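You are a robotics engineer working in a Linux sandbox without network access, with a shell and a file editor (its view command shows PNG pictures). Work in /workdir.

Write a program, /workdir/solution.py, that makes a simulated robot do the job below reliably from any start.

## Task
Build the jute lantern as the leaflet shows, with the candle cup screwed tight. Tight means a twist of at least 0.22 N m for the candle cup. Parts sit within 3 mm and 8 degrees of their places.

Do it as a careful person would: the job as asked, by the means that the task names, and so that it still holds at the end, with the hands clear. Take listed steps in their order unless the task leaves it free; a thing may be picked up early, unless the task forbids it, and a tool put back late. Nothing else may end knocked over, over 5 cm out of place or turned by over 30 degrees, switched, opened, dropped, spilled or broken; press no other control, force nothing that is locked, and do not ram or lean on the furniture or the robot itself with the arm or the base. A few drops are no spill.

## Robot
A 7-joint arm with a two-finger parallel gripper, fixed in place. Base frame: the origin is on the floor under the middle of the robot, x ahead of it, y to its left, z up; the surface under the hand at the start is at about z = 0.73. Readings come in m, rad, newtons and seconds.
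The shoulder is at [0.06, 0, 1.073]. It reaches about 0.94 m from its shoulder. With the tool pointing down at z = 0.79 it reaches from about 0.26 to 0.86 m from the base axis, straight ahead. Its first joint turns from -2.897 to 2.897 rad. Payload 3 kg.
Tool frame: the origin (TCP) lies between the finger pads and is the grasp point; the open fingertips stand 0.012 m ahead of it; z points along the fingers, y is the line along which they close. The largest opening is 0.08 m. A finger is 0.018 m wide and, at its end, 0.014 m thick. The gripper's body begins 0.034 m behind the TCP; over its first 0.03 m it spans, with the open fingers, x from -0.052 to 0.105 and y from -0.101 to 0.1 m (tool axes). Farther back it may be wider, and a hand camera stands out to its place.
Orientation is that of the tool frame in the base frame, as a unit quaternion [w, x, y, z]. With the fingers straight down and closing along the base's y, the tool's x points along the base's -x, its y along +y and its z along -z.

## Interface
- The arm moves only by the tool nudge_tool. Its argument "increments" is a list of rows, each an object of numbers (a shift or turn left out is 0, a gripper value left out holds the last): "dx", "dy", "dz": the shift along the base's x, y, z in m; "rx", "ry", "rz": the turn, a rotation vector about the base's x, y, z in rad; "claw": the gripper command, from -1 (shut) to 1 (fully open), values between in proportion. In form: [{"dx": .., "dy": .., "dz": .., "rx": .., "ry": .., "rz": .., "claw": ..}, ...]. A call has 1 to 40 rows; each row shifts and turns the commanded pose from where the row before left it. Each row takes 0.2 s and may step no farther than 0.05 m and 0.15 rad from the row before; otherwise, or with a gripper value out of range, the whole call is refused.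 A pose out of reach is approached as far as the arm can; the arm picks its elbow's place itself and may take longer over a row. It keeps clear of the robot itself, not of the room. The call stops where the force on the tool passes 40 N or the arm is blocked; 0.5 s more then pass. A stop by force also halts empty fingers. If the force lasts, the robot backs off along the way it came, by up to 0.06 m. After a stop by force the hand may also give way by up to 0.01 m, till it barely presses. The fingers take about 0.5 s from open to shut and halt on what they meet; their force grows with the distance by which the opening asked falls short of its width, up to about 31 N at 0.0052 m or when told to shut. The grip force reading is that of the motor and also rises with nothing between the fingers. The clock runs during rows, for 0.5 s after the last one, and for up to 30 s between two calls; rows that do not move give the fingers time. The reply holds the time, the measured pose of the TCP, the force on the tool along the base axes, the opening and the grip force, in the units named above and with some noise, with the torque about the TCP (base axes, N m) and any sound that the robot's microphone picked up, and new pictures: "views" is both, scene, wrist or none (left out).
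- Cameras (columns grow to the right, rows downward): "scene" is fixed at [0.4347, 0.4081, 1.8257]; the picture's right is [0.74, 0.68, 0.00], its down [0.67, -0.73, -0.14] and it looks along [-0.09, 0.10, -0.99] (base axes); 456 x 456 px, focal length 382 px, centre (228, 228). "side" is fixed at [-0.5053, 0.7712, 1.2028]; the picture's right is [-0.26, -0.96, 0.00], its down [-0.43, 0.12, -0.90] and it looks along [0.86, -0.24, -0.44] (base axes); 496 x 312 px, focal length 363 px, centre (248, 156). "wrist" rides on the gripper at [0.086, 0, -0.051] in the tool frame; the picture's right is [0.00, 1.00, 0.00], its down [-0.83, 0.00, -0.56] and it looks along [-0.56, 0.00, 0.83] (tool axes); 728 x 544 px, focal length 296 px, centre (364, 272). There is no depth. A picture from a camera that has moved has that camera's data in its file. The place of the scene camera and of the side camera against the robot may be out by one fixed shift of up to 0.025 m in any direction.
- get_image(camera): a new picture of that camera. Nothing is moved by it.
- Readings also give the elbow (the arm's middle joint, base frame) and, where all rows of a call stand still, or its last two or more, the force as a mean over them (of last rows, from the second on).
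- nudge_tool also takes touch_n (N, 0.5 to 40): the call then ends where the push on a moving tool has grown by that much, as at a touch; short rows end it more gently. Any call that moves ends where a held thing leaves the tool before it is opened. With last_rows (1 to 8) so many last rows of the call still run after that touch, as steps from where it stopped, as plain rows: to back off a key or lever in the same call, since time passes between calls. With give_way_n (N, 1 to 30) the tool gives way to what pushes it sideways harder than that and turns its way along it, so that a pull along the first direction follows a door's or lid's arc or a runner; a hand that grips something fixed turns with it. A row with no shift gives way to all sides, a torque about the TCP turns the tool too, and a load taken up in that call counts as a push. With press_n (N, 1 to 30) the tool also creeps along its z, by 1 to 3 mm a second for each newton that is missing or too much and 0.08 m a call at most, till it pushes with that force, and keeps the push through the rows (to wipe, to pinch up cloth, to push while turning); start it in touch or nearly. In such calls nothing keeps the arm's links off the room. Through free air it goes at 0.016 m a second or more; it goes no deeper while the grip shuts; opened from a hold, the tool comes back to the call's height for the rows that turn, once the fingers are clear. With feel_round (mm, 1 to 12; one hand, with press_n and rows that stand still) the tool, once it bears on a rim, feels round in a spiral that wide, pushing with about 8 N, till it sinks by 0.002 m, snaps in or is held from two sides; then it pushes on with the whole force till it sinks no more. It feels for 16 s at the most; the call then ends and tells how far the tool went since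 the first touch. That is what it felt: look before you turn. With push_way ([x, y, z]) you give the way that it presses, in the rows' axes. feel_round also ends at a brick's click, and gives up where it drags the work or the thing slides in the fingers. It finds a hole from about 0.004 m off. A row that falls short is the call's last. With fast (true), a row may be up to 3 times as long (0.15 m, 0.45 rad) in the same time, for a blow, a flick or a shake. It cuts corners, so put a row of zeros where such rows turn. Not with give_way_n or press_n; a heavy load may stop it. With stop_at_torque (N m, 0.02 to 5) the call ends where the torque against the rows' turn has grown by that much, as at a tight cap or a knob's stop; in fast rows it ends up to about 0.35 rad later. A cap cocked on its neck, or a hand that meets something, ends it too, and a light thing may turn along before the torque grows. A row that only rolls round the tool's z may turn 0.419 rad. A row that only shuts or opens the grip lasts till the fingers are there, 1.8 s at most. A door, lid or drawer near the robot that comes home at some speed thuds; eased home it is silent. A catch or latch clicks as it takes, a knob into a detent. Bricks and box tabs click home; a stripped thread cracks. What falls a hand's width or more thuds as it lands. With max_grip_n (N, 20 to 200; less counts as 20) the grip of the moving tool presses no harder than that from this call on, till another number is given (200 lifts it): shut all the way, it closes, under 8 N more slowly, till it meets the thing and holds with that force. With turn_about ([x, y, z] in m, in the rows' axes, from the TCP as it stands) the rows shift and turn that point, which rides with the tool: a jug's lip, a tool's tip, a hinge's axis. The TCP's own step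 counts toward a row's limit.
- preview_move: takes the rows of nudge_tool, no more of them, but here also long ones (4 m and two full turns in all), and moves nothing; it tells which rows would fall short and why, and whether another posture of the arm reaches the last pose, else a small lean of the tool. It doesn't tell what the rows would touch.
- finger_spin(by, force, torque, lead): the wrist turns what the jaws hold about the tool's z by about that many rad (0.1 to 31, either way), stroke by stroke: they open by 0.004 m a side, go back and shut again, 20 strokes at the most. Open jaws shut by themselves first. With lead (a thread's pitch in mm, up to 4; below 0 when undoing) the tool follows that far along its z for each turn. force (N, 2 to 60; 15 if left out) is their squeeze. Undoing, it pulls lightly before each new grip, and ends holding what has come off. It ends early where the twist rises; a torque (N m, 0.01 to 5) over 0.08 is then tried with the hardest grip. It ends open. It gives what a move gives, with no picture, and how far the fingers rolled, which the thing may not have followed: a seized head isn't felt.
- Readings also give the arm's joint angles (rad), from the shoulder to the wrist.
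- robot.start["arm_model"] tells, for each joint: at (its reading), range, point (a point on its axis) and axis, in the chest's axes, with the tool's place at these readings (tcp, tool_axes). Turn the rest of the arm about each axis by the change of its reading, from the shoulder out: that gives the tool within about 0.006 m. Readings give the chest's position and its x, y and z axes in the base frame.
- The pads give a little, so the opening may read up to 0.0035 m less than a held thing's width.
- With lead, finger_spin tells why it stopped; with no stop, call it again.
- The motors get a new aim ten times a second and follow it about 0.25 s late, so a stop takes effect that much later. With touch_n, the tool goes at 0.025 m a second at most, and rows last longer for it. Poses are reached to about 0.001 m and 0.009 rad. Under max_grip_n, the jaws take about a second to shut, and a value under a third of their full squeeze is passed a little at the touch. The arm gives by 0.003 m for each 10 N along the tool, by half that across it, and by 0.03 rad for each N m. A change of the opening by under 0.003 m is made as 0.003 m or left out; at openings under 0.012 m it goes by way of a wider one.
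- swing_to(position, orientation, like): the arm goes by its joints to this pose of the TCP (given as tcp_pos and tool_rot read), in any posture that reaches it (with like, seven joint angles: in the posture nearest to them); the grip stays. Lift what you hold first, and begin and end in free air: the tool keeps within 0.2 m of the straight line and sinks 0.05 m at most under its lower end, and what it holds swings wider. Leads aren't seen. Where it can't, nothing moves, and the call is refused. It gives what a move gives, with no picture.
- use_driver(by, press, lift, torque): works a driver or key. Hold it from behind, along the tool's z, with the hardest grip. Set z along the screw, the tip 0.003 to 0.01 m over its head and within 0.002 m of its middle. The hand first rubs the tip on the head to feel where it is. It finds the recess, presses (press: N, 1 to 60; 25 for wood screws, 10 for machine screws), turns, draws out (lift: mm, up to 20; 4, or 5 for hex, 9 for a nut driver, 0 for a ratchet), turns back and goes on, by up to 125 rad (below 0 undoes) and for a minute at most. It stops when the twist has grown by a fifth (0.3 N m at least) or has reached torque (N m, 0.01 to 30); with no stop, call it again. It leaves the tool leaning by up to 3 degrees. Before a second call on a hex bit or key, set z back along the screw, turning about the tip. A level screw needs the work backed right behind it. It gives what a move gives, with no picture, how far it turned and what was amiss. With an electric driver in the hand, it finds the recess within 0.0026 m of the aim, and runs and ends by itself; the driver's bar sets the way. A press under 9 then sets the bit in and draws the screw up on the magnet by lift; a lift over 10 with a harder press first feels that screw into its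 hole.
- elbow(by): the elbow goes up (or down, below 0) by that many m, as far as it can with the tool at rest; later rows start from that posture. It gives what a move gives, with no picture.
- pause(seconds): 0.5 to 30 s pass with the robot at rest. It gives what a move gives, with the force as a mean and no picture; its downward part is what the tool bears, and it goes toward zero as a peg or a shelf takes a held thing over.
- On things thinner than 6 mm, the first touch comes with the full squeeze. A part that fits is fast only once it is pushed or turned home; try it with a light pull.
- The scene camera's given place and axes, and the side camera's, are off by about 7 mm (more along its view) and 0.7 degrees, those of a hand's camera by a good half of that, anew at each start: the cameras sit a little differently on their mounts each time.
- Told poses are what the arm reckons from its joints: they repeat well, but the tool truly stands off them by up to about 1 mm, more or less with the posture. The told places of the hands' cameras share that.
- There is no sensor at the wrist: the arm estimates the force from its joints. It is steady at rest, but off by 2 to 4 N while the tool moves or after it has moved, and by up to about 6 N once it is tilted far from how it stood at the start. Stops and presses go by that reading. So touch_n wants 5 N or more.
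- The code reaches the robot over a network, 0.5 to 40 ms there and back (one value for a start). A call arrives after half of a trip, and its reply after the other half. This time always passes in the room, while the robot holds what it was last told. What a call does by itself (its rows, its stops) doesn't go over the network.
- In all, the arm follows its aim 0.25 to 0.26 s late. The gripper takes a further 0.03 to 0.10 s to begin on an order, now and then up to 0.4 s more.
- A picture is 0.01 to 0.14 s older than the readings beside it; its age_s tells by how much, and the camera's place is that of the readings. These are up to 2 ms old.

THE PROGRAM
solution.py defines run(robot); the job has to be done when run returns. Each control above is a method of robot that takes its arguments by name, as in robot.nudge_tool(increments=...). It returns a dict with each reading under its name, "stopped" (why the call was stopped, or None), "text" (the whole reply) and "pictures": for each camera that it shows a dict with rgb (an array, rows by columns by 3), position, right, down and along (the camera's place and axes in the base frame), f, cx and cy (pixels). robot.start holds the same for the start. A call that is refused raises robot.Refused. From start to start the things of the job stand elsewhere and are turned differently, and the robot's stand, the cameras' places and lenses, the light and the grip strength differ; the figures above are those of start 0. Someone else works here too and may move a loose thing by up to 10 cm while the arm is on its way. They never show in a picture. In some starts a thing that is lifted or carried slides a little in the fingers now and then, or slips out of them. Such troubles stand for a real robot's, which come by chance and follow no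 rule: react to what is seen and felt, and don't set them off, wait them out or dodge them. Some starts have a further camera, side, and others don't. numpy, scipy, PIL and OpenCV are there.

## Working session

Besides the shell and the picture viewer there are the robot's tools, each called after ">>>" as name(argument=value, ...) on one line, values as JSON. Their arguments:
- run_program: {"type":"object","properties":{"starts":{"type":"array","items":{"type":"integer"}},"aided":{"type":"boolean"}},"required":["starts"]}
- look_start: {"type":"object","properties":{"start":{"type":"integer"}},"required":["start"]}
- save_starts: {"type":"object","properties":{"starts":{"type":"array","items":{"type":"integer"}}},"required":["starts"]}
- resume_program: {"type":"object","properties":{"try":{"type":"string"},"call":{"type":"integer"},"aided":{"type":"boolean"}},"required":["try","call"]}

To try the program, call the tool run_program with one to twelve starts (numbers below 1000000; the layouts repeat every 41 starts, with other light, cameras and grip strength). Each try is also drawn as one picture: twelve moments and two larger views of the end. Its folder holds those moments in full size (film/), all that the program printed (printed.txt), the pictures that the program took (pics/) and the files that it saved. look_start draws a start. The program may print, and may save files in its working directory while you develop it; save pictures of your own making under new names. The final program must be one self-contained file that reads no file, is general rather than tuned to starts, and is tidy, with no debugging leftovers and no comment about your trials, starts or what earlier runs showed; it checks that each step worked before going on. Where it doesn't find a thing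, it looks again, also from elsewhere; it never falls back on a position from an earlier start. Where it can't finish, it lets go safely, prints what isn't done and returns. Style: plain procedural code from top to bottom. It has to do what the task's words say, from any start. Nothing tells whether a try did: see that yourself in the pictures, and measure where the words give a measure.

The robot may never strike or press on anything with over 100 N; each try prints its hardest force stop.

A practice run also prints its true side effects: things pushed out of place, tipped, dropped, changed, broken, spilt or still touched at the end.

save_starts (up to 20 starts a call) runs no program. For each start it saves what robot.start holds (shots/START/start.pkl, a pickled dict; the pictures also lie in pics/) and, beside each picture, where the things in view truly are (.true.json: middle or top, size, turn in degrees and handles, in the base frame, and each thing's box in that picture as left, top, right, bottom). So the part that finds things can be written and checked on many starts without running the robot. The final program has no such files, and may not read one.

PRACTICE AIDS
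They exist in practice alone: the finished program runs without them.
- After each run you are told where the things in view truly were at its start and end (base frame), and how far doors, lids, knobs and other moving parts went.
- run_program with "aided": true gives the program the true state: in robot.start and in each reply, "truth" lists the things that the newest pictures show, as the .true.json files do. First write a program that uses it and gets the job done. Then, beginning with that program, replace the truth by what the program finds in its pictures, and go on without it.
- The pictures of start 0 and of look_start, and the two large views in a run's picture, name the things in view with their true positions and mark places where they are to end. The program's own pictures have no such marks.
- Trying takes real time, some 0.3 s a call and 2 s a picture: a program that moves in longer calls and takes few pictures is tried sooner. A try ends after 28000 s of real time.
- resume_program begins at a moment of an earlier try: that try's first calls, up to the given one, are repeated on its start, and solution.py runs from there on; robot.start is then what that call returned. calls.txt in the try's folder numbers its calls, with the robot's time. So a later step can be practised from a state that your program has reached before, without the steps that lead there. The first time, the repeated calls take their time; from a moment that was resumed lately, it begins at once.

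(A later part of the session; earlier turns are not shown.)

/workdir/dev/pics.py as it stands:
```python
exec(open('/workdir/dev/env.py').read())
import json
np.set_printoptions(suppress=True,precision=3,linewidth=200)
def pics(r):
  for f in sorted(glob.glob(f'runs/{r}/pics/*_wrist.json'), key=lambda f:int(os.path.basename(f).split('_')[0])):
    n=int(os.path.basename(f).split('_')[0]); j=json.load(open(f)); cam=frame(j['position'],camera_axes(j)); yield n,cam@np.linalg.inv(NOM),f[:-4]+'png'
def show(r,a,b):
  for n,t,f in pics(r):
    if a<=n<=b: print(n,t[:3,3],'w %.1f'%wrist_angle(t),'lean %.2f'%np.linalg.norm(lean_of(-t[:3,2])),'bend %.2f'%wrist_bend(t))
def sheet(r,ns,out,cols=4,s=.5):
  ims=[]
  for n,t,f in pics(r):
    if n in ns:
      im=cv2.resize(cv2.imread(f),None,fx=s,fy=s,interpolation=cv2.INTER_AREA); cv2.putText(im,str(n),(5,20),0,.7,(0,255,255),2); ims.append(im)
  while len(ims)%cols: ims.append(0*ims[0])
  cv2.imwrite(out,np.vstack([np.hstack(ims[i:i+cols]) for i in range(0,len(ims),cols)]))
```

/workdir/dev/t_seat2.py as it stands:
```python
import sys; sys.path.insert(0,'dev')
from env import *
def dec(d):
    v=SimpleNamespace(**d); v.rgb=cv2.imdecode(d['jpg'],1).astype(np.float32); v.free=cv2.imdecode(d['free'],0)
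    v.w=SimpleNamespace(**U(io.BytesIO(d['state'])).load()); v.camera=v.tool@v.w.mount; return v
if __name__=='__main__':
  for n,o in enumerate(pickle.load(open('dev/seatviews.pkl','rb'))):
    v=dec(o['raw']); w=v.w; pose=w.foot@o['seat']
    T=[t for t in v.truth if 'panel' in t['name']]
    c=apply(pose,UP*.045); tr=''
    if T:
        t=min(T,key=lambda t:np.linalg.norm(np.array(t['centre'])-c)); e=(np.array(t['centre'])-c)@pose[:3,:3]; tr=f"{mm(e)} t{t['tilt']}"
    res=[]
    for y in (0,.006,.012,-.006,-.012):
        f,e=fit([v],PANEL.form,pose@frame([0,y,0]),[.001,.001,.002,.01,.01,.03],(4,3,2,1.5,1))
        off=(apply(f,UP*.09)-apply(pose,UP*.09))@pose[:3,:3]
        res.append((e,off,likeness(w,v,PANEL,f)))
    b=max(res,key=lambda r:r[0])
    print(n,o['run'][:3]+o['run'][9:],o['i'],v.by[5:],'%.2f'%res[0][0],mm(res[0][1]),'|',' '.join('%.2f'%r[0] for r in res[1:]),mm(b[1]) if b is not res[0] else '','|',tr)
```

>>> run_program(starts=[328,331,333,336,339])

```text
start 328: the program ran to its end; ended at 1297 s after 696 calls; force stops 0; side effects: none; picture: runs/088_start328/film.png
truly, at the start (base frame, m): wound drum middle [0.239, 0.776, 0.749], turned 48.0 degrees; walnut disc middle [-0.041, 0.732, 0.743], turned -51.0 degrees; wound drum middle [0.028, 0.759, 0.749], turned 159.0 degrees; walnut disc middle [0.059, 0.654, 0.743], turned -139.0 degrees; wound drum middle [0.181, 0.723, 0.748], turned 85.0 degrees; walnut disc middle [0.122, 0.611, 0.743], turned -121.0 degrees; wound drum middle [0.211, 0.649, 0.747], turned -84.0 degrees; slotted lantern floor middle [0.441, 0.324, 0.748], turned 122.0 degrees; battery candle middle [0.66, 0.203, 0.764], turned 144.0 degrees; wound shade panel middle [0.548, 0.4, 0.783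], turned -45.0 degrees; wound shade panel middle [0.583, 0.435, 0.783], turned -45.0 degrees; wound shade panel middle [0.647, 0.301, 0.783], turned -45.0 degrees; wound shade panel middle [0.682, 0.336, 0.783], turned -45.0 degrees; lantern roof middle [0.55, 0.111, 0.755], turned -45.0 degrees; candle cup middle [0.507, 0.237, 0.75], turned -12.0 degrees; shade board middle [0.537, 0.29, 0.739], turned -45.0 degrees
truly, at the end (base frame, m): wound drum middle [0.35, 0.52, 0.765], turned -111.0 degrees; walnut disc middle [0.35, 0.52, 0.843], turned -117.0 degrees; wound drum middle [0.35, 0.52, 0.797], turned 72.0 degrees; walnut disc middle [0.35, 0.52, 0.781], turned 93.0 degrees; wound drum middle [0.349, 0.52, 0.828], turned 41.0 degrees; walnut disc middle [0.35, 0.52, 0.813], turned -142.0 degrees; wound drum middle [0.35, 0.519, 0.857], turned -124.0 degrees; slotted lantern floor middle [0.35, 0.52, 0.876], turned 114.0 degrees; battery candle middle [0.349, 0.521, 0.924], turned -170.0 degrees; wound shade panel middle [0.389, 0.537, 0.917], turned -66.0 degrees; wound shade panel middle [0.367, 0.481, 0.917], turned -157.0 degrees; wound shade panel middle [0.333, 0.56, 0.917], turned -157.0 degrees; wound shade panel middle [0.414, 0.543, 0.756], turned -148.0 degrees; lantern roof middle [0.35, 0.52, 0.97], turned 24.0 degrees; candle cup middle [0.35, 0.52, 0.898], turned 134.0 degrees; lantern foot middle [0.35, 0.52, 0.813], turned -66.0 degrees
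Setback: the brown drum slipped out of the fingers.
Setback: the panel slipped out of the fingers.
Setback: the fingers did not close on the panel.
The lantern is built.

start 331: the program ran to its end; ended at 1063 s after 587 calls; force stops 0; side effects: none; picture: runs/088_start331/film.png
truly, at the start (base frame, m): wound drum middle [0.283, 0.632, 0.749], turned 68.0 degrees; walnut disc middle [-0.066, 0.667, 0.743], turned 173.0 degrees; wound drum middle [0.023, 0.7, 0.749], turned -43.0 degrees; walnut disc middle [0.13, 0.561, 0.743], turned 4.0 degrees; wound drum middle [0.076, 0.759, 0.748], turned -43.0 degrees; walnut disc middle [0.08, 0.524, 0.743], turned -151.0 degrees; wound drum middle [0.077, 0.639, 0.747], turned 11.0 degrees; slotted lantern floor middle [0.392, 0.219, 0.748], turned 145.0 degrees; battery candle middle [0.612, 0.173, 0.764], turned 83.0 degrees; wound shade panel middle [0.519, 0.35, 0.783], turned -45.0 degrees; wound shade panel middle [0.554, 0.385, 0.783], turned -45.0 degrees; wound shade panel middle [0.617, 0.25, 0.783], turned -45.0 degrees; wound shade panel middle [0.653, 0.285, 0.783], turned -45.0 degrees; lantern roof middle [0.512, 0.099, 0.756], turned -151.0 degrees; candle cup middle [0.476, 0.323, 0.75], turned -29.0 degrees; lantern foot middle [0.35, 0.449, 0.813], turned -45.0 degrees
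truly, at the end (base frame, m): wound drum middle [0.35, 0.449, 0.765], turned 76.0 degrees; walnut disc middle [0.349, 0.45, 0.843], turned 113.0 degrees; wound drum middle [0.349, 0.45, 0.797], turned -60.0 degrees; walnut disc middle [0.35, 0.45, 0.781], turned 33.0 degrees; wound drum middle [0.35, 0.45, 0.828], turned -81.0 degrees; walnut disc middle [0.35, 0.45, 0.813], turned -166.0 degrees; wound drum middle [0.35, 0.449, 0.857], turned -27.0 degrees; slotted lantern floor middle [0.35, 0.449, 0.876], turned 120.0 degrees; battery candle middle [0.35, 0.45, 0.924], turned 92.0 degrees; wound shade panel middle [0.313, 0.427, 0.917], turned -60.0 degrees; wound shade panel middle [0.372, 0.412, 0.917], turned -150.0 degrees; wound shade panel middle [0.329, 0.487, 0.917], turned -150.0 degrees; wound shade panel middle [0.387, 0.471, 0.917], turned -60.0 degrees; lantern roof middle [0.35, 0.449, 0.97], turned -150.0 degrees; candle cup middle [0.35, 0.45, 0.898], turned 167.0 degrees; lantern foot middle [0.35, 0.45, 0.813], turned -60.0 degrees
Setback: the fingers touched something beside the walnut disc.
The lantern is built.

start 333: the program ran to its end; ended at 1796 s after 577 calls; force stops 0; side effects: none; picture: runs/088_start333/film.png
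truly, at the start (base frame, m): wound drum middle [0.274, 0.525, 0.749], turned 70.0 degrees; walnut disc middle [0.093, 0.529, 0.743], turned 94.0 degrees; wound drum middle [0.097, 0.692, 0.749], turned 74.0 degrees; walnut disc middle [0.158, 0.625, 0.743], turned 130.0 degrees; wound drum middle [0.243, 0.747, 0.746], turned 152.0 degrees; walnut disc middle [0.198, 0.484, 0.743], turned -125.0 degrees; wound drum middle [0.037, 0.57, 0.747], turned 113.0 degrees; slotted lantern floor middle [0.454, 0.16, 0.748], turned -47.0 degrees; battery candle middle [0.493, 0.249, 0.764], turned 36.0 degrees; wound shade panel middle [0.596, 0.279, 0.783], turned -47.0 degrees; wound shade panel middle [0.633, 0.313, 0.783], turned -47.0 degrees; wound shade panel middle [0.692, 0.177, 0.783], turned -47.0 degrees; wound shade panel middle [0.728, 0.211, 0.783], turned -47.0 degrees; lantern roof middle [0.563, 0.043, 0.756], turned -47.0 degrees; candle cup middle [0.609, 0.149, 0.75], turned -19.0 degrees; drum board middle [0.145, 0.599, 0.737], turned -46.0 degrees
truly, at the end (base frame, m): wound drum middle [0.307, 0.511, 0.746], turned 74.0 degrees; walnut disc middle [0.385, 0.413, 0.759], turned 5.0 degrees; wound drum middle [0.385, 0.414, 0.775], turned 74.0 degrees; walnut disc middle [0.385, 0.413, 0.801], turned 107.0 degrees; wound drum middle [0.385, 0.413, 0.816], turned 17.0 degrees; walnut disc middle [0.385, 0.414, 0.791], turned -147.0 degrees; wound drum middle [0.037, 0.57, 0.747], turned 113.0 degrees; slotted lantern floor middle [0.454, 0.16, 0.748], turned -47.0 degrees; battery candle middle [0.493, 0.249, 0.764], turned 36.0 degrees; wound shade panel middle [0.596, 0.279, 0.783], turned -47.0 degrees; wound shade panel middle [0.633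, 0.313, 0.783], turned -47.0 degrees; wound shade panel middle [0.692, 0.177, 0.783], turned -47.0 degrees; wound shade panel middle [0.728, 0.211, 0.783], turned -47.0 degrees; lantern roof middle [0.563, 0.043, 0.756], turned -47.0 degrees; candle cup middle [0.609, 0.149, 0.75], turned -19.0 degrees; napkin middle [0.074, 0.844, 0.743], its own corners [[-0.058, 0.771, 0.731], [0.008, 0.802, 0.73], [0.228, 0.908, 0.731], [0.053, 0.877, 0.74]], 25% lying open
Setback: the brown drum slipped out of the fingers.
Setback: the walnut disc is not on its seat.
Setback: the hand has no room to take the walnut disc.
Setback: the hand has no room to take the walnut disc.
Setback: the walnut disc is not where it was seen.
Setback: the hand has no room to take the walnut disc.
Setback: the hand has no room to take the walnut disc.
Setback: the hand has no room to take the walnut disc.
Setback: the hand has no room to take the walnut disc.
Setback: the hand has no room to take the walnut disc.
Not done: thread the walnut disc, thread the white drum, fit the floor, put on the candle cup, tighten the candle cup, put in the candle, slot in the panel, slot in the panel, slot in the panel, slot in the panel, put on the roof.

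start 336: the program ran to its end; ended at 1133 s after 600 calls; force stops 0; side effects: none; picture: runs/088_start336/film.png
truly, at the start (base frame, m): wound drum middle [0.413, 0.423, 0.748], turned 157.0 degrees; walnut disc middle [0.503, 0.506, 0.743], turned 46.0 degrees; wound drum middle [0.613, 0.481, 0.749], turned 77.0 degrees; walnut disc middle [0.495, 0.592, 0.743], turned -32.0 degrees; wound drum middle [0.417, 0.608, 0.745], turned 141.0 degrees; walnut disc middle [0.574, 0.583, 0.743], turned -101.0 degrees; wound drum middle [0.561, 0.354, 0.747], turned 85.0 degrees; slotted lantern floor middle [0.465, -0.062, 0.748], turned -76.0 degrees; battery candle middle [0.58, -0.137, 0.764], turned 84.0 degrees; wound shade panel middle [0.66, -0.044, 0.783], turned -89.0 degrees; wound shade panel middle [0.71, -0.043, 0.783], turned -89.0 degrees; wound shade panel middle [0.662, -0.184, 0.783], turned -89.0 degrees; wound shade panel middle [0.712, -0.183, 0.783], turned -89.0 degrees; lantern roof middle [0.555, -0.254, 0.756], turned -96.0 degrees; candle cup middle [0.615, -0.015, 0.75], turned 108.0 degrees; shade board middle [0.576, -0.115, 0.739], turned -89.0 degrees
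truly, at the end (base frame, m): wound drum middle [0.614, 0.17, 0.765], turned 119.0 degrees; walnut disc middle [0.614, 0.17, 0.813], turned 6.0 degrees; wound drum middle [0.614, 0.171, 0.797], turned 37.0 degrees; walnut disc middle [0.614, 0.171, 0.781], turned -94.0 degrees; wound drum middle [0.614, 0.17, 0.828], turned 79.0 degrees; walnut disc middle [0.614, 0.171, 0.843], turned -140.0 degrees; wound drum middle [0.615, 0.171, 0.857], turned 46.0 degrees; slotted lantern floor middle [0.615, 0.17, 0.876], turned -107.0 degrees; battery candle middle [0.614, 0.169, 0.924], turned 112.0 degrees; wound shade panel middle [0.628, 0.211, 0.917], turned 163.0 degrees; wound shade panel middle [0.574, 0.182, 0.917], turned -107.0 degrees; wound shade panel middle [0.656, 0.158, 0.917], turned -107.0 degrees; wound shade panel middle [0.602, 0.129, 0.917], turned 163.0 degrees; lantern roof middle [0.615, 0.17, 0.97], turned -17.0 degrees; candle cup middle [0.615, 0.17, 0.898], turned 136.0 degrees; lantern foot middle [0.615, 0.17, 0.813], turned -107.0 degrees
The lantern is built.

start 339: the program ran to its end; ended at 1099 s after 594 calls; force stops 0; side effects: none; picture: runs/088_start339/film.png
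truly, at the start (base frame, m): wound drum middle [0.425, 0.375, 0.749], turned 41.0 degrees; walnut disc middle [0.345, 0.625, 0.743], turned -17.0 degrees; wound drum middle [0.46, 0.635, 0.749], turned 126.0 degrees; walnut disc middle [0.33, 0.541, 0.743], turned 141.0 degrees; wound drum middle [0.61, 0.603, 0.745], turned 76.0 degrees; walnut disc middle [0.43, 0.54, 0.743], turned 130.0 degrees; wound drum middle [0.42, 0.476, 0.747], turned 67.0 degrees; slotted lantern floor middle [0.316, -0.034, 0.748], turned 97.0 degrees; battery candle middle [0.48, -0.102, 0.764], turned 61.0 degrees; wound shade panel middle [0.514, 0.007, 0.783], turned -87.0 degrees; wound shade panel middle [0.564, 0.01, 0.783], turned -87.0 degrees; wound shade panel middle [0.523, -0.132, 0.783], turned -87.0 degrees; wound shade panel middle [0.573, -0.129, 0.783], turned -87.0 degrees; lantern roof middle [0.333, -0.192, 0.756], turned 97.0 degrees; candle cup middle [0.456, 0.029, 0.75], turned -7.0 degrees; shade board middle [0.434, -0.068, 0.739], turned -87.0 degrees
truly, at the end (base frame, m): wound drum middle [0.465, 0.22, 0.765], turned 2.0 degrees; walnut disc middle [0.465, 0.22, 0.843], turned -56.0 degrees; wound drum middle [0.465, 0.22, 0.797], turned 87.0 degrees; walnut disc middle [0.466, 0.22, 0.813], turned 102.0 degrees; wound drum middle [0.466, 0.219, 0.828], turned -75.0 degrees; walnut disc middle [0.465, 0.22, 0.781], turned 91.0 degrees; wound drum middle [0.465, 0.219, 0.857], turned 28.0 degrees; slotted lantern floor middle [0.465, 0.219, 0.876], turned 163.0 degrees; battery candle middle [0.465, 0.219, 0.924], turned 133.0 degrees; wound shade panel middle [0.424, 0.232, 0.917], turned -107.0 degrees; wound shade panel middle [0.452, 0.178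, 0.917], turned 163.0 degrees; wound shade panel middle [0.478, 0.26, 0.917], turned -17.0 degrees; wound shade panel middle [0.506, 0.206, 0.917], turned -107.0 degrees; lantern roof middle [0.465, 0.22, 0.97], turned 163.0 degrees; candle cup middle [0.465, 0.219, 0.898], turned -170.0 degrees; lantern foot middle [0.465, 0.219, 0.813], turned -107.0 degrees
Setback: the arm did not get where it was sent.
Setback: the arm did not get where it was sent.
Setback: the arm did not get where it was sent.
The lantern is built.
```

```bash
cd /workdir && python3 -c "
exec(open('dev/pics.py').read()); show('088_start333',0,70); print(); show('088_start328',480,700)" | cut -c1-62; cat src/30_vision.py src/40_find.py
```

```text
0 [-0.018  0.411  1.027] w -2.6 lean 0.00 bend 0.93
3 [0.243 0.573 1.051] w -0.8 lean 0.35 bend 1.56
7 [0.397 0.462 1.051] w -0.8 lean 0.35 bend 1.53
10 [0.534 0.36  1.051] w -0.2 lean 0.35 bend 1.49
14 [0.431 0.411 0.956] w -1.7 lean 0.01 bend 0.79
16 [0.382 0.416 0.936] w -0.8 lean 0.01 bend 0.73
19 [0.364 0.464 0.957] w 0.1 lean 0.00 bend 0.81
21 [0.383 0.416 0.936] w 1.1 lean 0.00 bend 0.72
24 [0.34  0.389 0.957] w 2.0 lean 0.00 bend 0.74
28 [0.672 0.181 1.023] w -0.0 lean 0.35 bend 1.45
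32 [0.53  0.248 1.023] w 1.6 lean 0.35 bend 0.61
36 [0.183 0.616 1.024] w -0.0 lean 0.35 bend 1.43
40 [0.088 0.653 1.023] w 1.6 lean 0.35 bend 0.71
47 [0.244 0.572 0.836] w 0.0 lean 0.02 bend 0.62
49 [0.273 0.525 0.796] w 0.1 lean 0.00 bend 0.48
55 [0.274 0.524 0.761] w 0.1 lean 0.00 bend 0.42
64 [0.377 0.448 1.023] w -0.1 lean 0.35 bend 1.32
67 [0.383 0.405 0.877] w 0.0 lean 0.00 bend 0.58

482 [0.352 0.511 1.025] w -0.0 lean 0.00 bend 1.00
485 [0.61  0.338 0.913] w 1.0 lean 0.00 bend 0.84
487 [0.646 0.3   0.864] w 1.1 lean 0.01 bend 0.75
492 [0.646 0.301 0.812] w 1.1 lean 0.00 bend 0.68
498 [0.386 0.583 1.047] w -1.5 lean 0.00 bend 1.15
500 [0.331 0.559 1.047] w -1.5 lean 0.00 bend 1.09
510 [0.322 0.555 1.05 ] w -1.5 lean 0.00 bend 1.08
513 [0.51  0.436 0.912] w 0.8 lean 0.01 bend 0.79
515 [0.547 0.399 0.864] w 0.9 lean 0.01 bend 0.70
520 [0.546 0.4   0.813] w 0.9 lean 0.00 bend 0.63
526 [0.364 0.593 1.046] w 0.1 lean 0.01 bend 1.16
528 [0.388 0.538 1.046] w 0.2 lean 0.01 bend 1.10
538 [0.392 0.529 1.05 ] w 0.2 lean 0.00 bend 1.10
541 [0.646 0.375 0.911] w 1.0 lean 0.01 bend 0.93
543 [0.681 0.336 0.863] w 1.1 lean 0.01 bend 0.89
548 [0.682 0.336 0.813] w 1.1 lean 0.01 bend 0.81
557 [0.34  0.552 1.021] w -0.0 lean 0.35 bend 1.41
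559 [0.312 0.495 1.05 ] w -0.0 lean 0.01 bend 1.02
561 [0.305 0.494 1.05 ] w -0.8 lean 0.00 bend 1.02
564 [0.318 0.5   1.05 ] w 0.8 lean 0.00 bend 1.04
566 [0.346 0.501 1.091] w 1.2 lean 0.00 bend 1.14
568 [0.329 0.47  1.091] w 0.2 lean 0.01 bend 1.11
570 [0.291 0.471 1.092] w -0.8 lean 0.00 bend 1.11
572 [0.271 0.499 1.091] w -1.9 lean 0.01 bend 1.11
575 [0.354 0.579 1.035] w 0.2 lean 0.19 bend 1.34
580 [0.343 0.535 0.99 ] w -1.5 lean 0.01 bend 0.94
583 [0.368 0.543 0.99 ] w -1.5 lean 0.05 bend 0.89
593 [0.34  0.553 1.021] w -0.0 lean 0.35 bend 1.41
595 [0.312 0.495 1.05 ] w -0.0 lean 0.00 bend 1.03
598 [0.623 0.275 1.023] w -0.0 lean 0.34 bend 1.41
601 [0.487 0.342 1.022] w 1.6 lean 0.35 bend 0.62
604 [0.146 0.717 1.022] w 0.5 lean 0.35 bend 1.42
607 [0.062 0.773 1.022] w 1.6 lean 0.35 bend 0.91
611 [0.544 0.468 0.912] w 0.8 lean 0.01 bend 0.89
613 [0.582 0.434 0.862] w 0.9 lean 0.01 bend 0.80
618 [0.581 0.435 0.813] w 0.9 lean 0.00 bend 0.73
623 [0.42  0.505 1.046] w -1.3 lean 0.00 bend 1.08
625 [0.366 0.481 1.046] w -1.4 lean 0.00 bend 1.03
635 [0.357 0.476 1.049] w -1.4 lean 0.01 bend 1.04
638 [0.34  0.552 1.101] w -0.0 lean 0.35 bend 1.59
666 [0.34  0.552 1.103] w -0.0 lean 0.35 bend 1.60
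692 [0.34  0.552 1.102] w -0.0 lean 0.34 bend 1.58


# ---------------------------------------------------------------- pictures

def camera_axes(picture):
    left, _, right = np.linalg.svd(np.array([picture["right"], picture["down"], picture["along"]]).T)
    return left @ right


def snap(w):
    """A picture from the hand's camera, taken at rest."""
    picture = take_reply(w, w.robot.nudge_tool(increments=[{}], views="wrist"))["pictures"]["wrist"]
    return make_view(w, picture)


def make_view(w, picture):
    """The picture with the poses of tool and camera, and with a mask of what the hand leaves free."""
    tool = frame(w.tool[:3, 3], camera_axes(picture) @ w.told_mount[:3, :3].T)
    rgb = picture["rgb"].astype(np.float32)
    view = SimpleNamespace(rgb=rgb, tool=tool, camera=tool @ w.mount, f=picture["f"],
                           centre=np.array([picture["cx"], picture["cy"]]) - 0.5)
    view.free = np.zeros(rgb.shape[:2], np.uint8)
    view.free[3:int(project(view, apply(tool, [0.022, 0, -0.033]))[1]), 3:-3] = 255
    for low, high in finger_boxes(w.width):
        cover(view, apply(tool, corners(low - 0.002, high + 0.001)))
    return view


def cover(view, points):
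    """Takes the area that these points span out of the picture's mask."""
    if apply(np.linalg.inv(view.camera), points)[:, 2].min() > 0.005:
        hull = cv2.convexHull(project(view, points).round().astype(np.int32))
        cv2.fillConvexPoly(view.free, hull, 0)
        cv2.polylines(view.free, [hull], True, 0, 7)


def without(view, items):
    """A copy of the view in which these things are masked out."""
    view = SimpleNamespace(**{**vars(view), "free": view.free.copy()})
    for item in items:
        cover(view, apply(item.pose, np.r_[item.kind.form.edges[:, 0], [UP * item.kind.height]]))
    return view


def project(view, points):
    local = (np.asarray(points) - view.camera[:3, 3]) @ view.camera[:3, :3]
    return local[..., :2] / np.maximum(local[..., 2:], 1e-3) * view.f + view.centre


def sample(image, pixels, how=cv2.INTER_LINEAR):
    grid = np.clip(pixels, -99, 9999).astype(np.float32).reshape(len(pixels), -1, 2)
    values = cv2.remap(image, grid[..., 0], grid[..., 1], how, borderMode=cv2.BORDER_REPLICATE)
    return values.reshape(pixels.shape[:-1] + image.shape[2:])


def in_sight(view, pixels):
    return sample(view.free, pixels, cv2.INTER_NEAREST) > 0


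def outline(view, form, pose):
    """The shape's edge samples that face the camera: points, pixels, normals in the picture and darker sides."""
    eye = apply(np.linalg.inv(pose), view.camera[:3, 3])
    edges = [form.edges]
    for radius, low, high in form.barrels:
        if np.hypot(*eye[:2]) > 1.5 * radius:
            for side in (-1, 1):
                out = heading(bearing(eye) + side * np.arccos((radius + form.core) / np.hypot(*eye[:2])))
                rim = out * radius + np.sign(out) * form.core
                edges.append(line(rim + UP * low, rim + UP * high, unit(eye - rim), unit(eye - rim)))
    edges = np.concatenate(edges)
    sight = unit(eye - edges[:, 0])
    edges = edges[((edges[:, 2:4] * sight[:, None]).sum(2).max(1) > 0.05)
                  & (np.abs((edges[:, 1] * sight).sum(1)) < 0.985)]
    points = apply(pose, edges[:, 0])
    pixels = project(view, points)
    along, dark = (project(view, apply(pose, edges[:, 0] + edges[:, k] * 1e-4)) - pixels for k in (1, 4))
    normals = unit(along)[:, ::-1] * [-1, 1]
    keep = in_sight(view, pixels) if len(pixels) else np.zeros(0, bool)
    return points[keep], pixels[keep], normals[keep], np.sign((dark * normals).sum(1).round(9))[keep]


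def nearest_edges(view, form, pixels, normals, dark, spread):
    """How far along its normal each sample's edge lies in the picture, and how clear that edge is (0 to 1)."""
    blur = np.clip(0.5 * spread, 0.7, 2.5)
    reach = np.ceil(2.5 * spread + 3 * blur)
    steps = np.arange(-reach, reach + 0.1, 0.5)
    across = pixels[:, None] + steps[:, None] * normals[:, None]
    along = (normals[:, ::-1] * [-1, 1])[:, None]
    colours = sum(sample(view.rgb, across + along * k, cv2.INTER_CUBIC) for k in np.array([-1.5, 0, 1.5]) * blur) / 3
    mean = colours.mean(1, keepdims=True) + 12
    level = np.linalg.norm(mean, axis=2, keepdims=True)
    slope = gaussian_filter1d(colours, 2 * blur, axis=1, order=1) * 3 * blur / level
    light = (slope * unit(mean)).sum(2)
    hue = np.linalg.norm(slope - light[..., None] * unit(mean), axis=2)
    strength = np.hypot(light * form.light, hue * 3)
    before, here, after = strength[:, 2:-4], strength[:, 3:-3], strength[:, 4:-2]
    peak = (here >= before) & (here > after) & (light[:, 3:-3] * dark[:, None] <= 0)
    offsets = steps[3:-3] + 0.25 * (after - before) / np.maximum(2 * here - before - after, 1e-9)
    clear = peak * here ** 2 / (here ** 2 + 0.06 ** 2)
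    best = (peak * here / (here + 0.15) * np.exp(-0.5 * (offsets / spread) ** 2)).argmax(1)
    rows = np.arange(len(best))
    return np.where(peak[rows, best], offsets[rows, best], 0), clear[rows, best]


def fit(views, form, pose, slack, spreads=(3, 2, 1.5, 1, 1), mount_slack=None):
    """Moves the shape until its edges lie on those in the pictures.

    slack tells how far it may shift along and turn about its own axes. With mount_slack the camera's seat on
    the hand is fitted as well. Gives the pose and the share of the edges that were found.
    """
    slack = np.r_[slack, np.zeros(6) if mount_slack is None else mount_slack]
    total, found = np.zeros(12), 0.0
    for spread in spreads:
        slopes, offsets, clears = [np.zeros((0, 12))], [[]], [[]]
        for view in views:
            points, pixels, normals, dark = outline(view, form, pose)
            if len(points):
                offset, clear = nearest_edges(view, form, pixels, normals, dark, spread)
                local = apply(np.linalg.inv(view.camera), points)
                pull = np.c_[normals * view.f, -((pixels - view.centre) * normals).sum(1)] / local[:, 2:]
                own = pull @ view.camera[:3, :3].T @ pose[:3, :3]
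                arms = apply(np.linalg.inv(pose), points)
                slopes.append(np.c_[own, np.cross(arms, own), -pull, -np.cross(local, pull)] * slack)
                offsets.append(offset)
                clears.append(clear)
        slopes, offsets, clears = np.concatenate(slopes), np.concatenate(offsets), np.concatenate(clears)
        if len(offsets) < 12:
            return pose, 0.0
        step = np.zeros(12)
        for scale in (1.0, 0.7, 0.5, 0.4):
            weights = clears / (1 + ((offsets - slopes @ step) / (scale * spread)) ** 2) / spread ** 2
            step = np.linalg.solve((slopes.T * weights) @ slopes + np.eye(12), (slopes.T * weights) @ offsets - total)
        total += step
        found = np.mean(clears * np.exp(-((offsets - slopes @ step) / 0.9) ** 2))
        step = step * slack
        pose = pose @ frame(step[:3], turn(step[3:6]))
        for view in views:
            view.camera = view.camera @ frame(step[6:9], turn(step[9:]))
    return pose, found


def from_above(view, centre, half, scale):
    """The picture as a map of the level plane through centre: colours, what is in sight, and the map's points."""
    steps = np.arange(-half, half, scale)
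    points = np.dstack(np.meshgrid(steps, steps) + (np.zeros((len(steps), len(steps))),)) + centre
    pixels = project(view, points)
    return sample(view.rgb, pixels, cv2.INTER_CUBIC).clip(0), in_sight(view, pixels), points


# ---------------------------------------------------------------- finding parts

def scan(view, kind, centre, half, count):
    """The poses near centre at which the part's top edges match the picture best."""
    scale = 0.001
    colours, seen, points = from_above(view, np.r_[centre[:2], centre[2] + kind.face], half + kind.radius * 1.5, scale)
    colours = cv2.GaussianBlur(colours, (0, 0), 0.8)
    level = cv2.GaussianBlur(colours.mean(2), (0, 0), 4)[..., None] + 15
    slope = (cv2.Sobel(colours, -1, 1, 0) + 1j * cv2.Sobel(colours, -1, 0, 1)) / 8 / level
    grain, rise = (slope ** 2).mean(2), slope.mean(2)
    grain, rise = seen * grain / (np.abs(grain) + 0.025 ** 2), seen * rise / (np.abs(rise) + 0.04)
    image = cv2.GaussianBlur(np.dstack([grain.real, grain.imag, rise.real, rise.imag]).astype(np.float32), (0, 0), 0.7)
    edges = kind.form.edges[np.abs(kind.form.edges[:, 0, 2] - kind.face) < 0.0035]
    edges = edges[np.abs(edges[:, 1, 2]) < 0.5]
    size = int(kind.radius * 1.5 / scale)
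    yaws = np.arange(0, kind.period, 0.07) if kind.period else [0.0]
    scores = []
    for yaw in yaws:
        at, along, dark = ((edges[:, k, 0] + 1j * edges[:, k, 1]) * np.exp(1j * yaw) for k in (0, 1, 4))
        stencil = np.zeros((2 * size + 1, 2 * size + 1, 4), np.float32)
        cells = np.round([at.imag / scale, at.real / scale]).astype(int) + size
        np.add.at(stencil, tuple(cells), -np.c_[(along ** 2).real, (along ** 2).imag, dark.real, dark.imag])
        scores.append(cv2.matchTemplate(image, stencil, cv2.TM_CCORR))
    best = np.max(scores, 0)
    rows, columns = np.nonzero(best == cv2.dilate(best, np.ones((13, 13))))
    order = np.argsort(-best[rows, columns])[:count]
    return [upright(points[i + size, j + size] - UP * kind.face, yaws[np.argmax([s[i, j] for s in scores])])
            for i, j in zip(rows[order], columns[order])]


def colour_of(view, points):
    """The logarithms of red, green and blue at these points; a colour that nothing has if they are out of sight."""
    pixels = project(view, points)
    seen = in_sight(view, pixels)
    return np.log(sample(view.rgb, pixels)[seen].mean(0) + 8) if seen.mean() >= 0.4 else np.array([18.0, 9.0, 0.0])


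def hue_of(view, points):
    return -np.diff(colour_of(view, points))


def likeness(w, view, kind, pose):
    """How well the hue at this pose agrees with the part's (0 to 1), allowing for some overexposure."""
    colour, hue = colour_of(view, apply(pose, kind.paint)), w.hue + kind.hue
    expected = colour[2] + np.array([hue.sum(), hue[1], 0])
    expected -= np.clip(expected - np.log(255 + 8), 0, 0.25)
    miss = np.linalg.norm(np.diff(colour - expected))
    return np.exp(-(miss / (0.09 + 0.3 * np.linalg.norm(kind.hue))) ** 3)


def rate(w, views, kind, pose, spreads=(2, 1.5, 1)):
    """Fits a part to the pictures; gives a score for its edges and hue, and its pose."""
    slack = [0.003, 0.003, 0.001 * min(2, len(views)), 0.03, 0.03, 0.05 * bool(kind.period)]
    pose, edges = fit(views, kind.form, pose, slack, spreads)
    return edges * max(likeness(w, view, kind, pose) for view in views), pose


def spot(w, view, kind, centre, half, count=10):
    """Where the part may be in this picture, as (score, pose), the likeliest first."""
    found = [rate(w, [view], kind, pose) for pose in scan(view, kind, centre, half, count)
             if likeness(w, view, kind, pose) > 0.1]
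    return sorted(found, key=lambda entry: -entry[0])
```

```bash
cd /workdir && python3 -c "
exec(open('dev/pics.py').read()); sheet('088_start333',[55,64,67],'/tmp/b.png',cols=3,s=.62); sheet('088_start328',[557,566,583,593,595,635,638,666,692],'/tmp/a.png',cols=3,s=.62)
cv2.imwrite('/tmp/a.png',np.vstack([cv2.imread('/tmp/b.png'),cv2.imread('/tmp/a.png')])); show('088_start339',0,600)" | cut -c1-62 | awk '{printf "%s | ", $0} NR%2==0{print ""}' | sed 's/  */ /g; s/lean/l/g; s/bend/b/g' | head -40; ls runs/088_start328/pics | tail -8 | tr '\n' ' '; cat dev/t_seat3.py | head -40
```

```text
0 [0.475 0.026 1.067] w -0.9 l 0.00 b 1.05 | 3 [0.242 0.5 1.051] w -0.8 l 0.35 b 1.47 | 
7 [0.388 0.376 1.052] w -0.8 l 0.35 b 1.44 | 11 [0.517 0.262 1.052] w -0.2 l 0.36 b 1.41 | 
15 [0.506 0.197 0.956] w -1.7 l 0.00 b 0.75 | 17 [0.462 0.22 0.936] w -0.8 l 0.01 b 0.67 | 
20 [0.466 0.27 0.956] w 0.1 l 0.00 b 0.74 | 22 [0.463 0.22 0.937] w 1.1 l 0.00 b 0.68 | 
25 [0.414 0.213 0.956] w 2.0 l 0.00 b 0.71 | 29 [ 0.502 -0.145 1.025] w -0.1 l 0.35 b 1.26 | 
33 [ 0.449 -0.007 1.026] w 1.5 l 0.34 b 0.66 | 37 [0.456 0.502 1.026] w -0.0 l 0.35 b 1.46 | 
41 [0.428 0.592 1.026] w 1.6 l 0.35 b 0.76 | 45 [0.427 0.427 0.837] w -0.1 l 0.02 b 0.57 | 
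47 [0.427 0.375 0.794] w -0.0 l 0.00 b 0.40 | 54 [0.426 0.375 0.759] w -0.0 l 0.00 b 0.33 | 
60 [0.488 0.276 0.947] w -0.2 l 0.00 b 0.74 | 62 [0.466 0.22 0.947] w -0.1 l 0.00 b 0.70 | 
73 [0.46 0.21 0.878] w -0.1 l 0.00 b 0.50 | 78 [0.416 0.593 0.808] w 0.0 l 0.02 b 0.74 | 
80 [0.432 0.54 0.783] w 0.1 l 0.00 b 0.63 | 86 [0.432 0.54 0.752] w 0.1 l 0.00 b 0.59 | 
92 [0.473 0.28 0.939] w 0.0 l 0.01 b 0.72 | 94 [0.466 0.22 0.939] w 0.1 l 0.01 b 0.69 | 
104 [0.464 0.209 0.877] w 0.2 l 0.01 b 0.51 | 109 [0.446 0.686 0.832] w -0.0 l 0.02 b 1.07 | 
111 [0.461 0.635 0.795] w -0.2 l 0.02 b 0.91 | 117 [0.461 0.635 0.759] w -0.2 l 0.00 b 0.87 | 
123 [0.489 0.275 0.946] w -0.2 l 0.01 b 0.75 | 125 [0.466 0.221 0.946] w -0.1 l 0.01 b 0.71 | 
135 [0.461 0.21 0.9 ] w -0.1 l 0.01 b 0.57 | 140 [0.314 0.595 0.808] w -0.1 l 0.02 b 0.63 | 
142 [0.331 0.541 0.783] w -0.1 l 0.01 b 0.52 | 147 [0.331 0.542 0.752] w -0.1 l 0.01 b 0.48 | 
153 [0.475 0.28 0.94 ] w 0.0 l 0.01 b 0.71 | 155 [0.466 0.221 0.94 ] w 0.1 l 0.00 b 0.69 | 
165 [0.464 0.208 0.909] w 0.2 l 0.01 b 0.59 | 169 [0.542 0.584 0.808] w 1.7 l 0.28 b 0.54 | 
172 [0.613 0.602 0.792] w 2.3 l 0.20 b 0.79 | 174 [0.611 0.602 0.794] w 2.0 l 0.29 b 0.62 | 
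179 [0.611 0.601 0.759] w 2.0 l 0.30 b 0.56 | 185 [0.482 0.283 0.948] w -0.1 l 0.50 b 1.28 | 
187 [0.467 0.224 0.949] w 0.0 l 0.51 b 1.21 | 197 [0.462 0.21 0.929] w 0.0 l 0.00 b 0.66 | 
201 [0.345 0.683 0.809] w -0.4 l 0.01 b 0.88 | 203 [0.346 0.626 0.784] w -0.4 l 0.01 b 0.70 | 
209 [0.347 0.625 0.752] w -0.4 l 0.01 b 0.65 | 214 [0.489 0.276 0.94 ] w -0.2 l 0.01 b 0.70 | 
216 [0.466 0.22 0.939] w -0.1 l 0.01 b 0.67 | 225 [0.461 0.21 0.94 ] w -0.1 l 0.00 b 0.68 | 
228 [0.408 0.53 0.823] w 0.0 l 0.02 b 0.66 | 231 [0.421 0.477 0.793] w 0.1 l 0.03 b 0.49 | 
236 [0.422 0.476 0.756] w 0.1 l 0.00 b 0.47 | 241 [0.474 0.279 0.943] w 0.0 l 0.00 b 0.72 | 
243 [0.466 0.219 0.943] w 0.1 l 0.00 b 0.70 | 253 [0.463 0.208 0.958] w 0.2 l 0.00 b 0.74 | 
257 [0.504 0.232 0.888] w -1.0 l 0.01 b 0.57 | 259 [0.501 0.239 0.888] w -0.8 l 0.00 b 0.58 | 
261 [0.496 0.246 0.888] w -0.6 l 0.00 b 0.58 | 263 [0.492 0.251 0.888] w -0.4 l 0.01 b 0.59 | 
265 [0.485 0.256 0.888] w -0.3 l 0.00 b 0.57 | 267 [0.478 0.258 0.888] w -0.1 l 0.00 b 0.57 | 
269 [0.47 0.26 0.888] w 0.1 l 0.00 b 0.56 | 271 [0.461 0.26 0.888] w 0.3 l 0.00 b 0.56 | 
275 [ 0.394 -0.023 0.838] w -0.6 l 0.36 b 0.76 | 278 [ 0.32 -0.033 0.796] w -0.6 l 0.36 b 0.53 | 
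283 [ 0.32 -0.033 0.763] w -0.5 l 0.35 b 0.41 | 288 [0.397 0.322 0.951] w 0.0 l 0.35 b 1.05 | 
290 [0.466 0.223 0.95 ] w 0.3 l 0.35 b 0.97 | 299 [0.465 0.208 0.975] w 0.3 l 0.01 b 0.79 | 
302 [0.497 0.029 0.854] w -0.9 l 0.20 b 0.12 | 304 [0.456 0.029 0.798] w -0.9 l 0.21 b -0.14 | 
310 [0.456 0.029 0.76 ] w -0.9 l 0.19 b -0.22 | 315 [0.489 0.274 0.956] w -0.2 l 0.20 b 0.53 | 
317 [0.465 0.219 0.957] w -0.1 l 0.19 b 0.53 | 325 [0.461 0.209 1.006] w -0.1 l 0.00 b 0.87 | 
328 [0.465 0.22 0.947] w 0.0 l 0.01 b 0.70 | 340 [0.466 0.22 0.906] w -0.0 l 0.01 b 0.60 | 
345 [0.467 0.22 0.908] w 1.8 l 0.00 b 0.60 | 347 [0.467 0.22 0.908] w 1.7 l 0.00 b 0.60 | 
728_wrist.json 728_wrist.png 740_wrist.json 740_wrist.png 743_wrist.json 743_wrist.png 745_wrist.json 745_wrist.png import sys; sys.path.insert(0,'dev')
from env import *
from t_seat2 import dec
rows=[]
for n,o in enumerate(pickle.load(open('dev/seatviews.pkl','rb'))):
    v=dec(o['raw']); w=v.w; pose=w.foot@o['seat']
    T=[t for t in v.truth if 'panel' in t['name']]
    c=apply(pose,UP*.045); t=min(T,key=lambda t:np.linalg.norm(np.array(t['centre'])-c)); e=(np.array(t['centre'])-c)@pose[:3,:3]
    cls='seat' if np.linalg.norm(e)<.005 and min(t['tilt'],180-t['tilt'])<6 else 'basin' if np.linalg.norm(e)<.012 and t['tilt']<6 else 'none'
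    def best(y,z):
        R=[fit([v],PANEL.form,pose@frame([0,y,z],turn([a,0,0])),[.0005,.0005,.002,.01,.005,.01],(3,2,1.5,1)) for a in (0,.055,-.055)]
        return max(r[1] for r in R)
    inward=np.sign((w.foot[:3,3]-pose[:3,3])@pose[:3,1])
    rows.append((cls,v.by[5:],best(0,0),best(.011*inward,.0025),n))
for cls in('seat','basin','none'):
    for by in('at','down'):
        R=sorted([r for r in rows if r[0]==cls and r[1]==by],key=lambda r:r[2])
        print(cls,by,len(R),' '.join('%d:%.2f/%.2f'%(r[4],r[2],r[3]) for r in (R[:14] if cls=='seat' else R[-14:])))
        if cls=='seat': print('   worst margin',' '.join('%d:%.2f/%.2f'%(r[4],r[2],r[3]) for r in sorted(R,key=lambda r:r[2]-r[3])[:8]))
```

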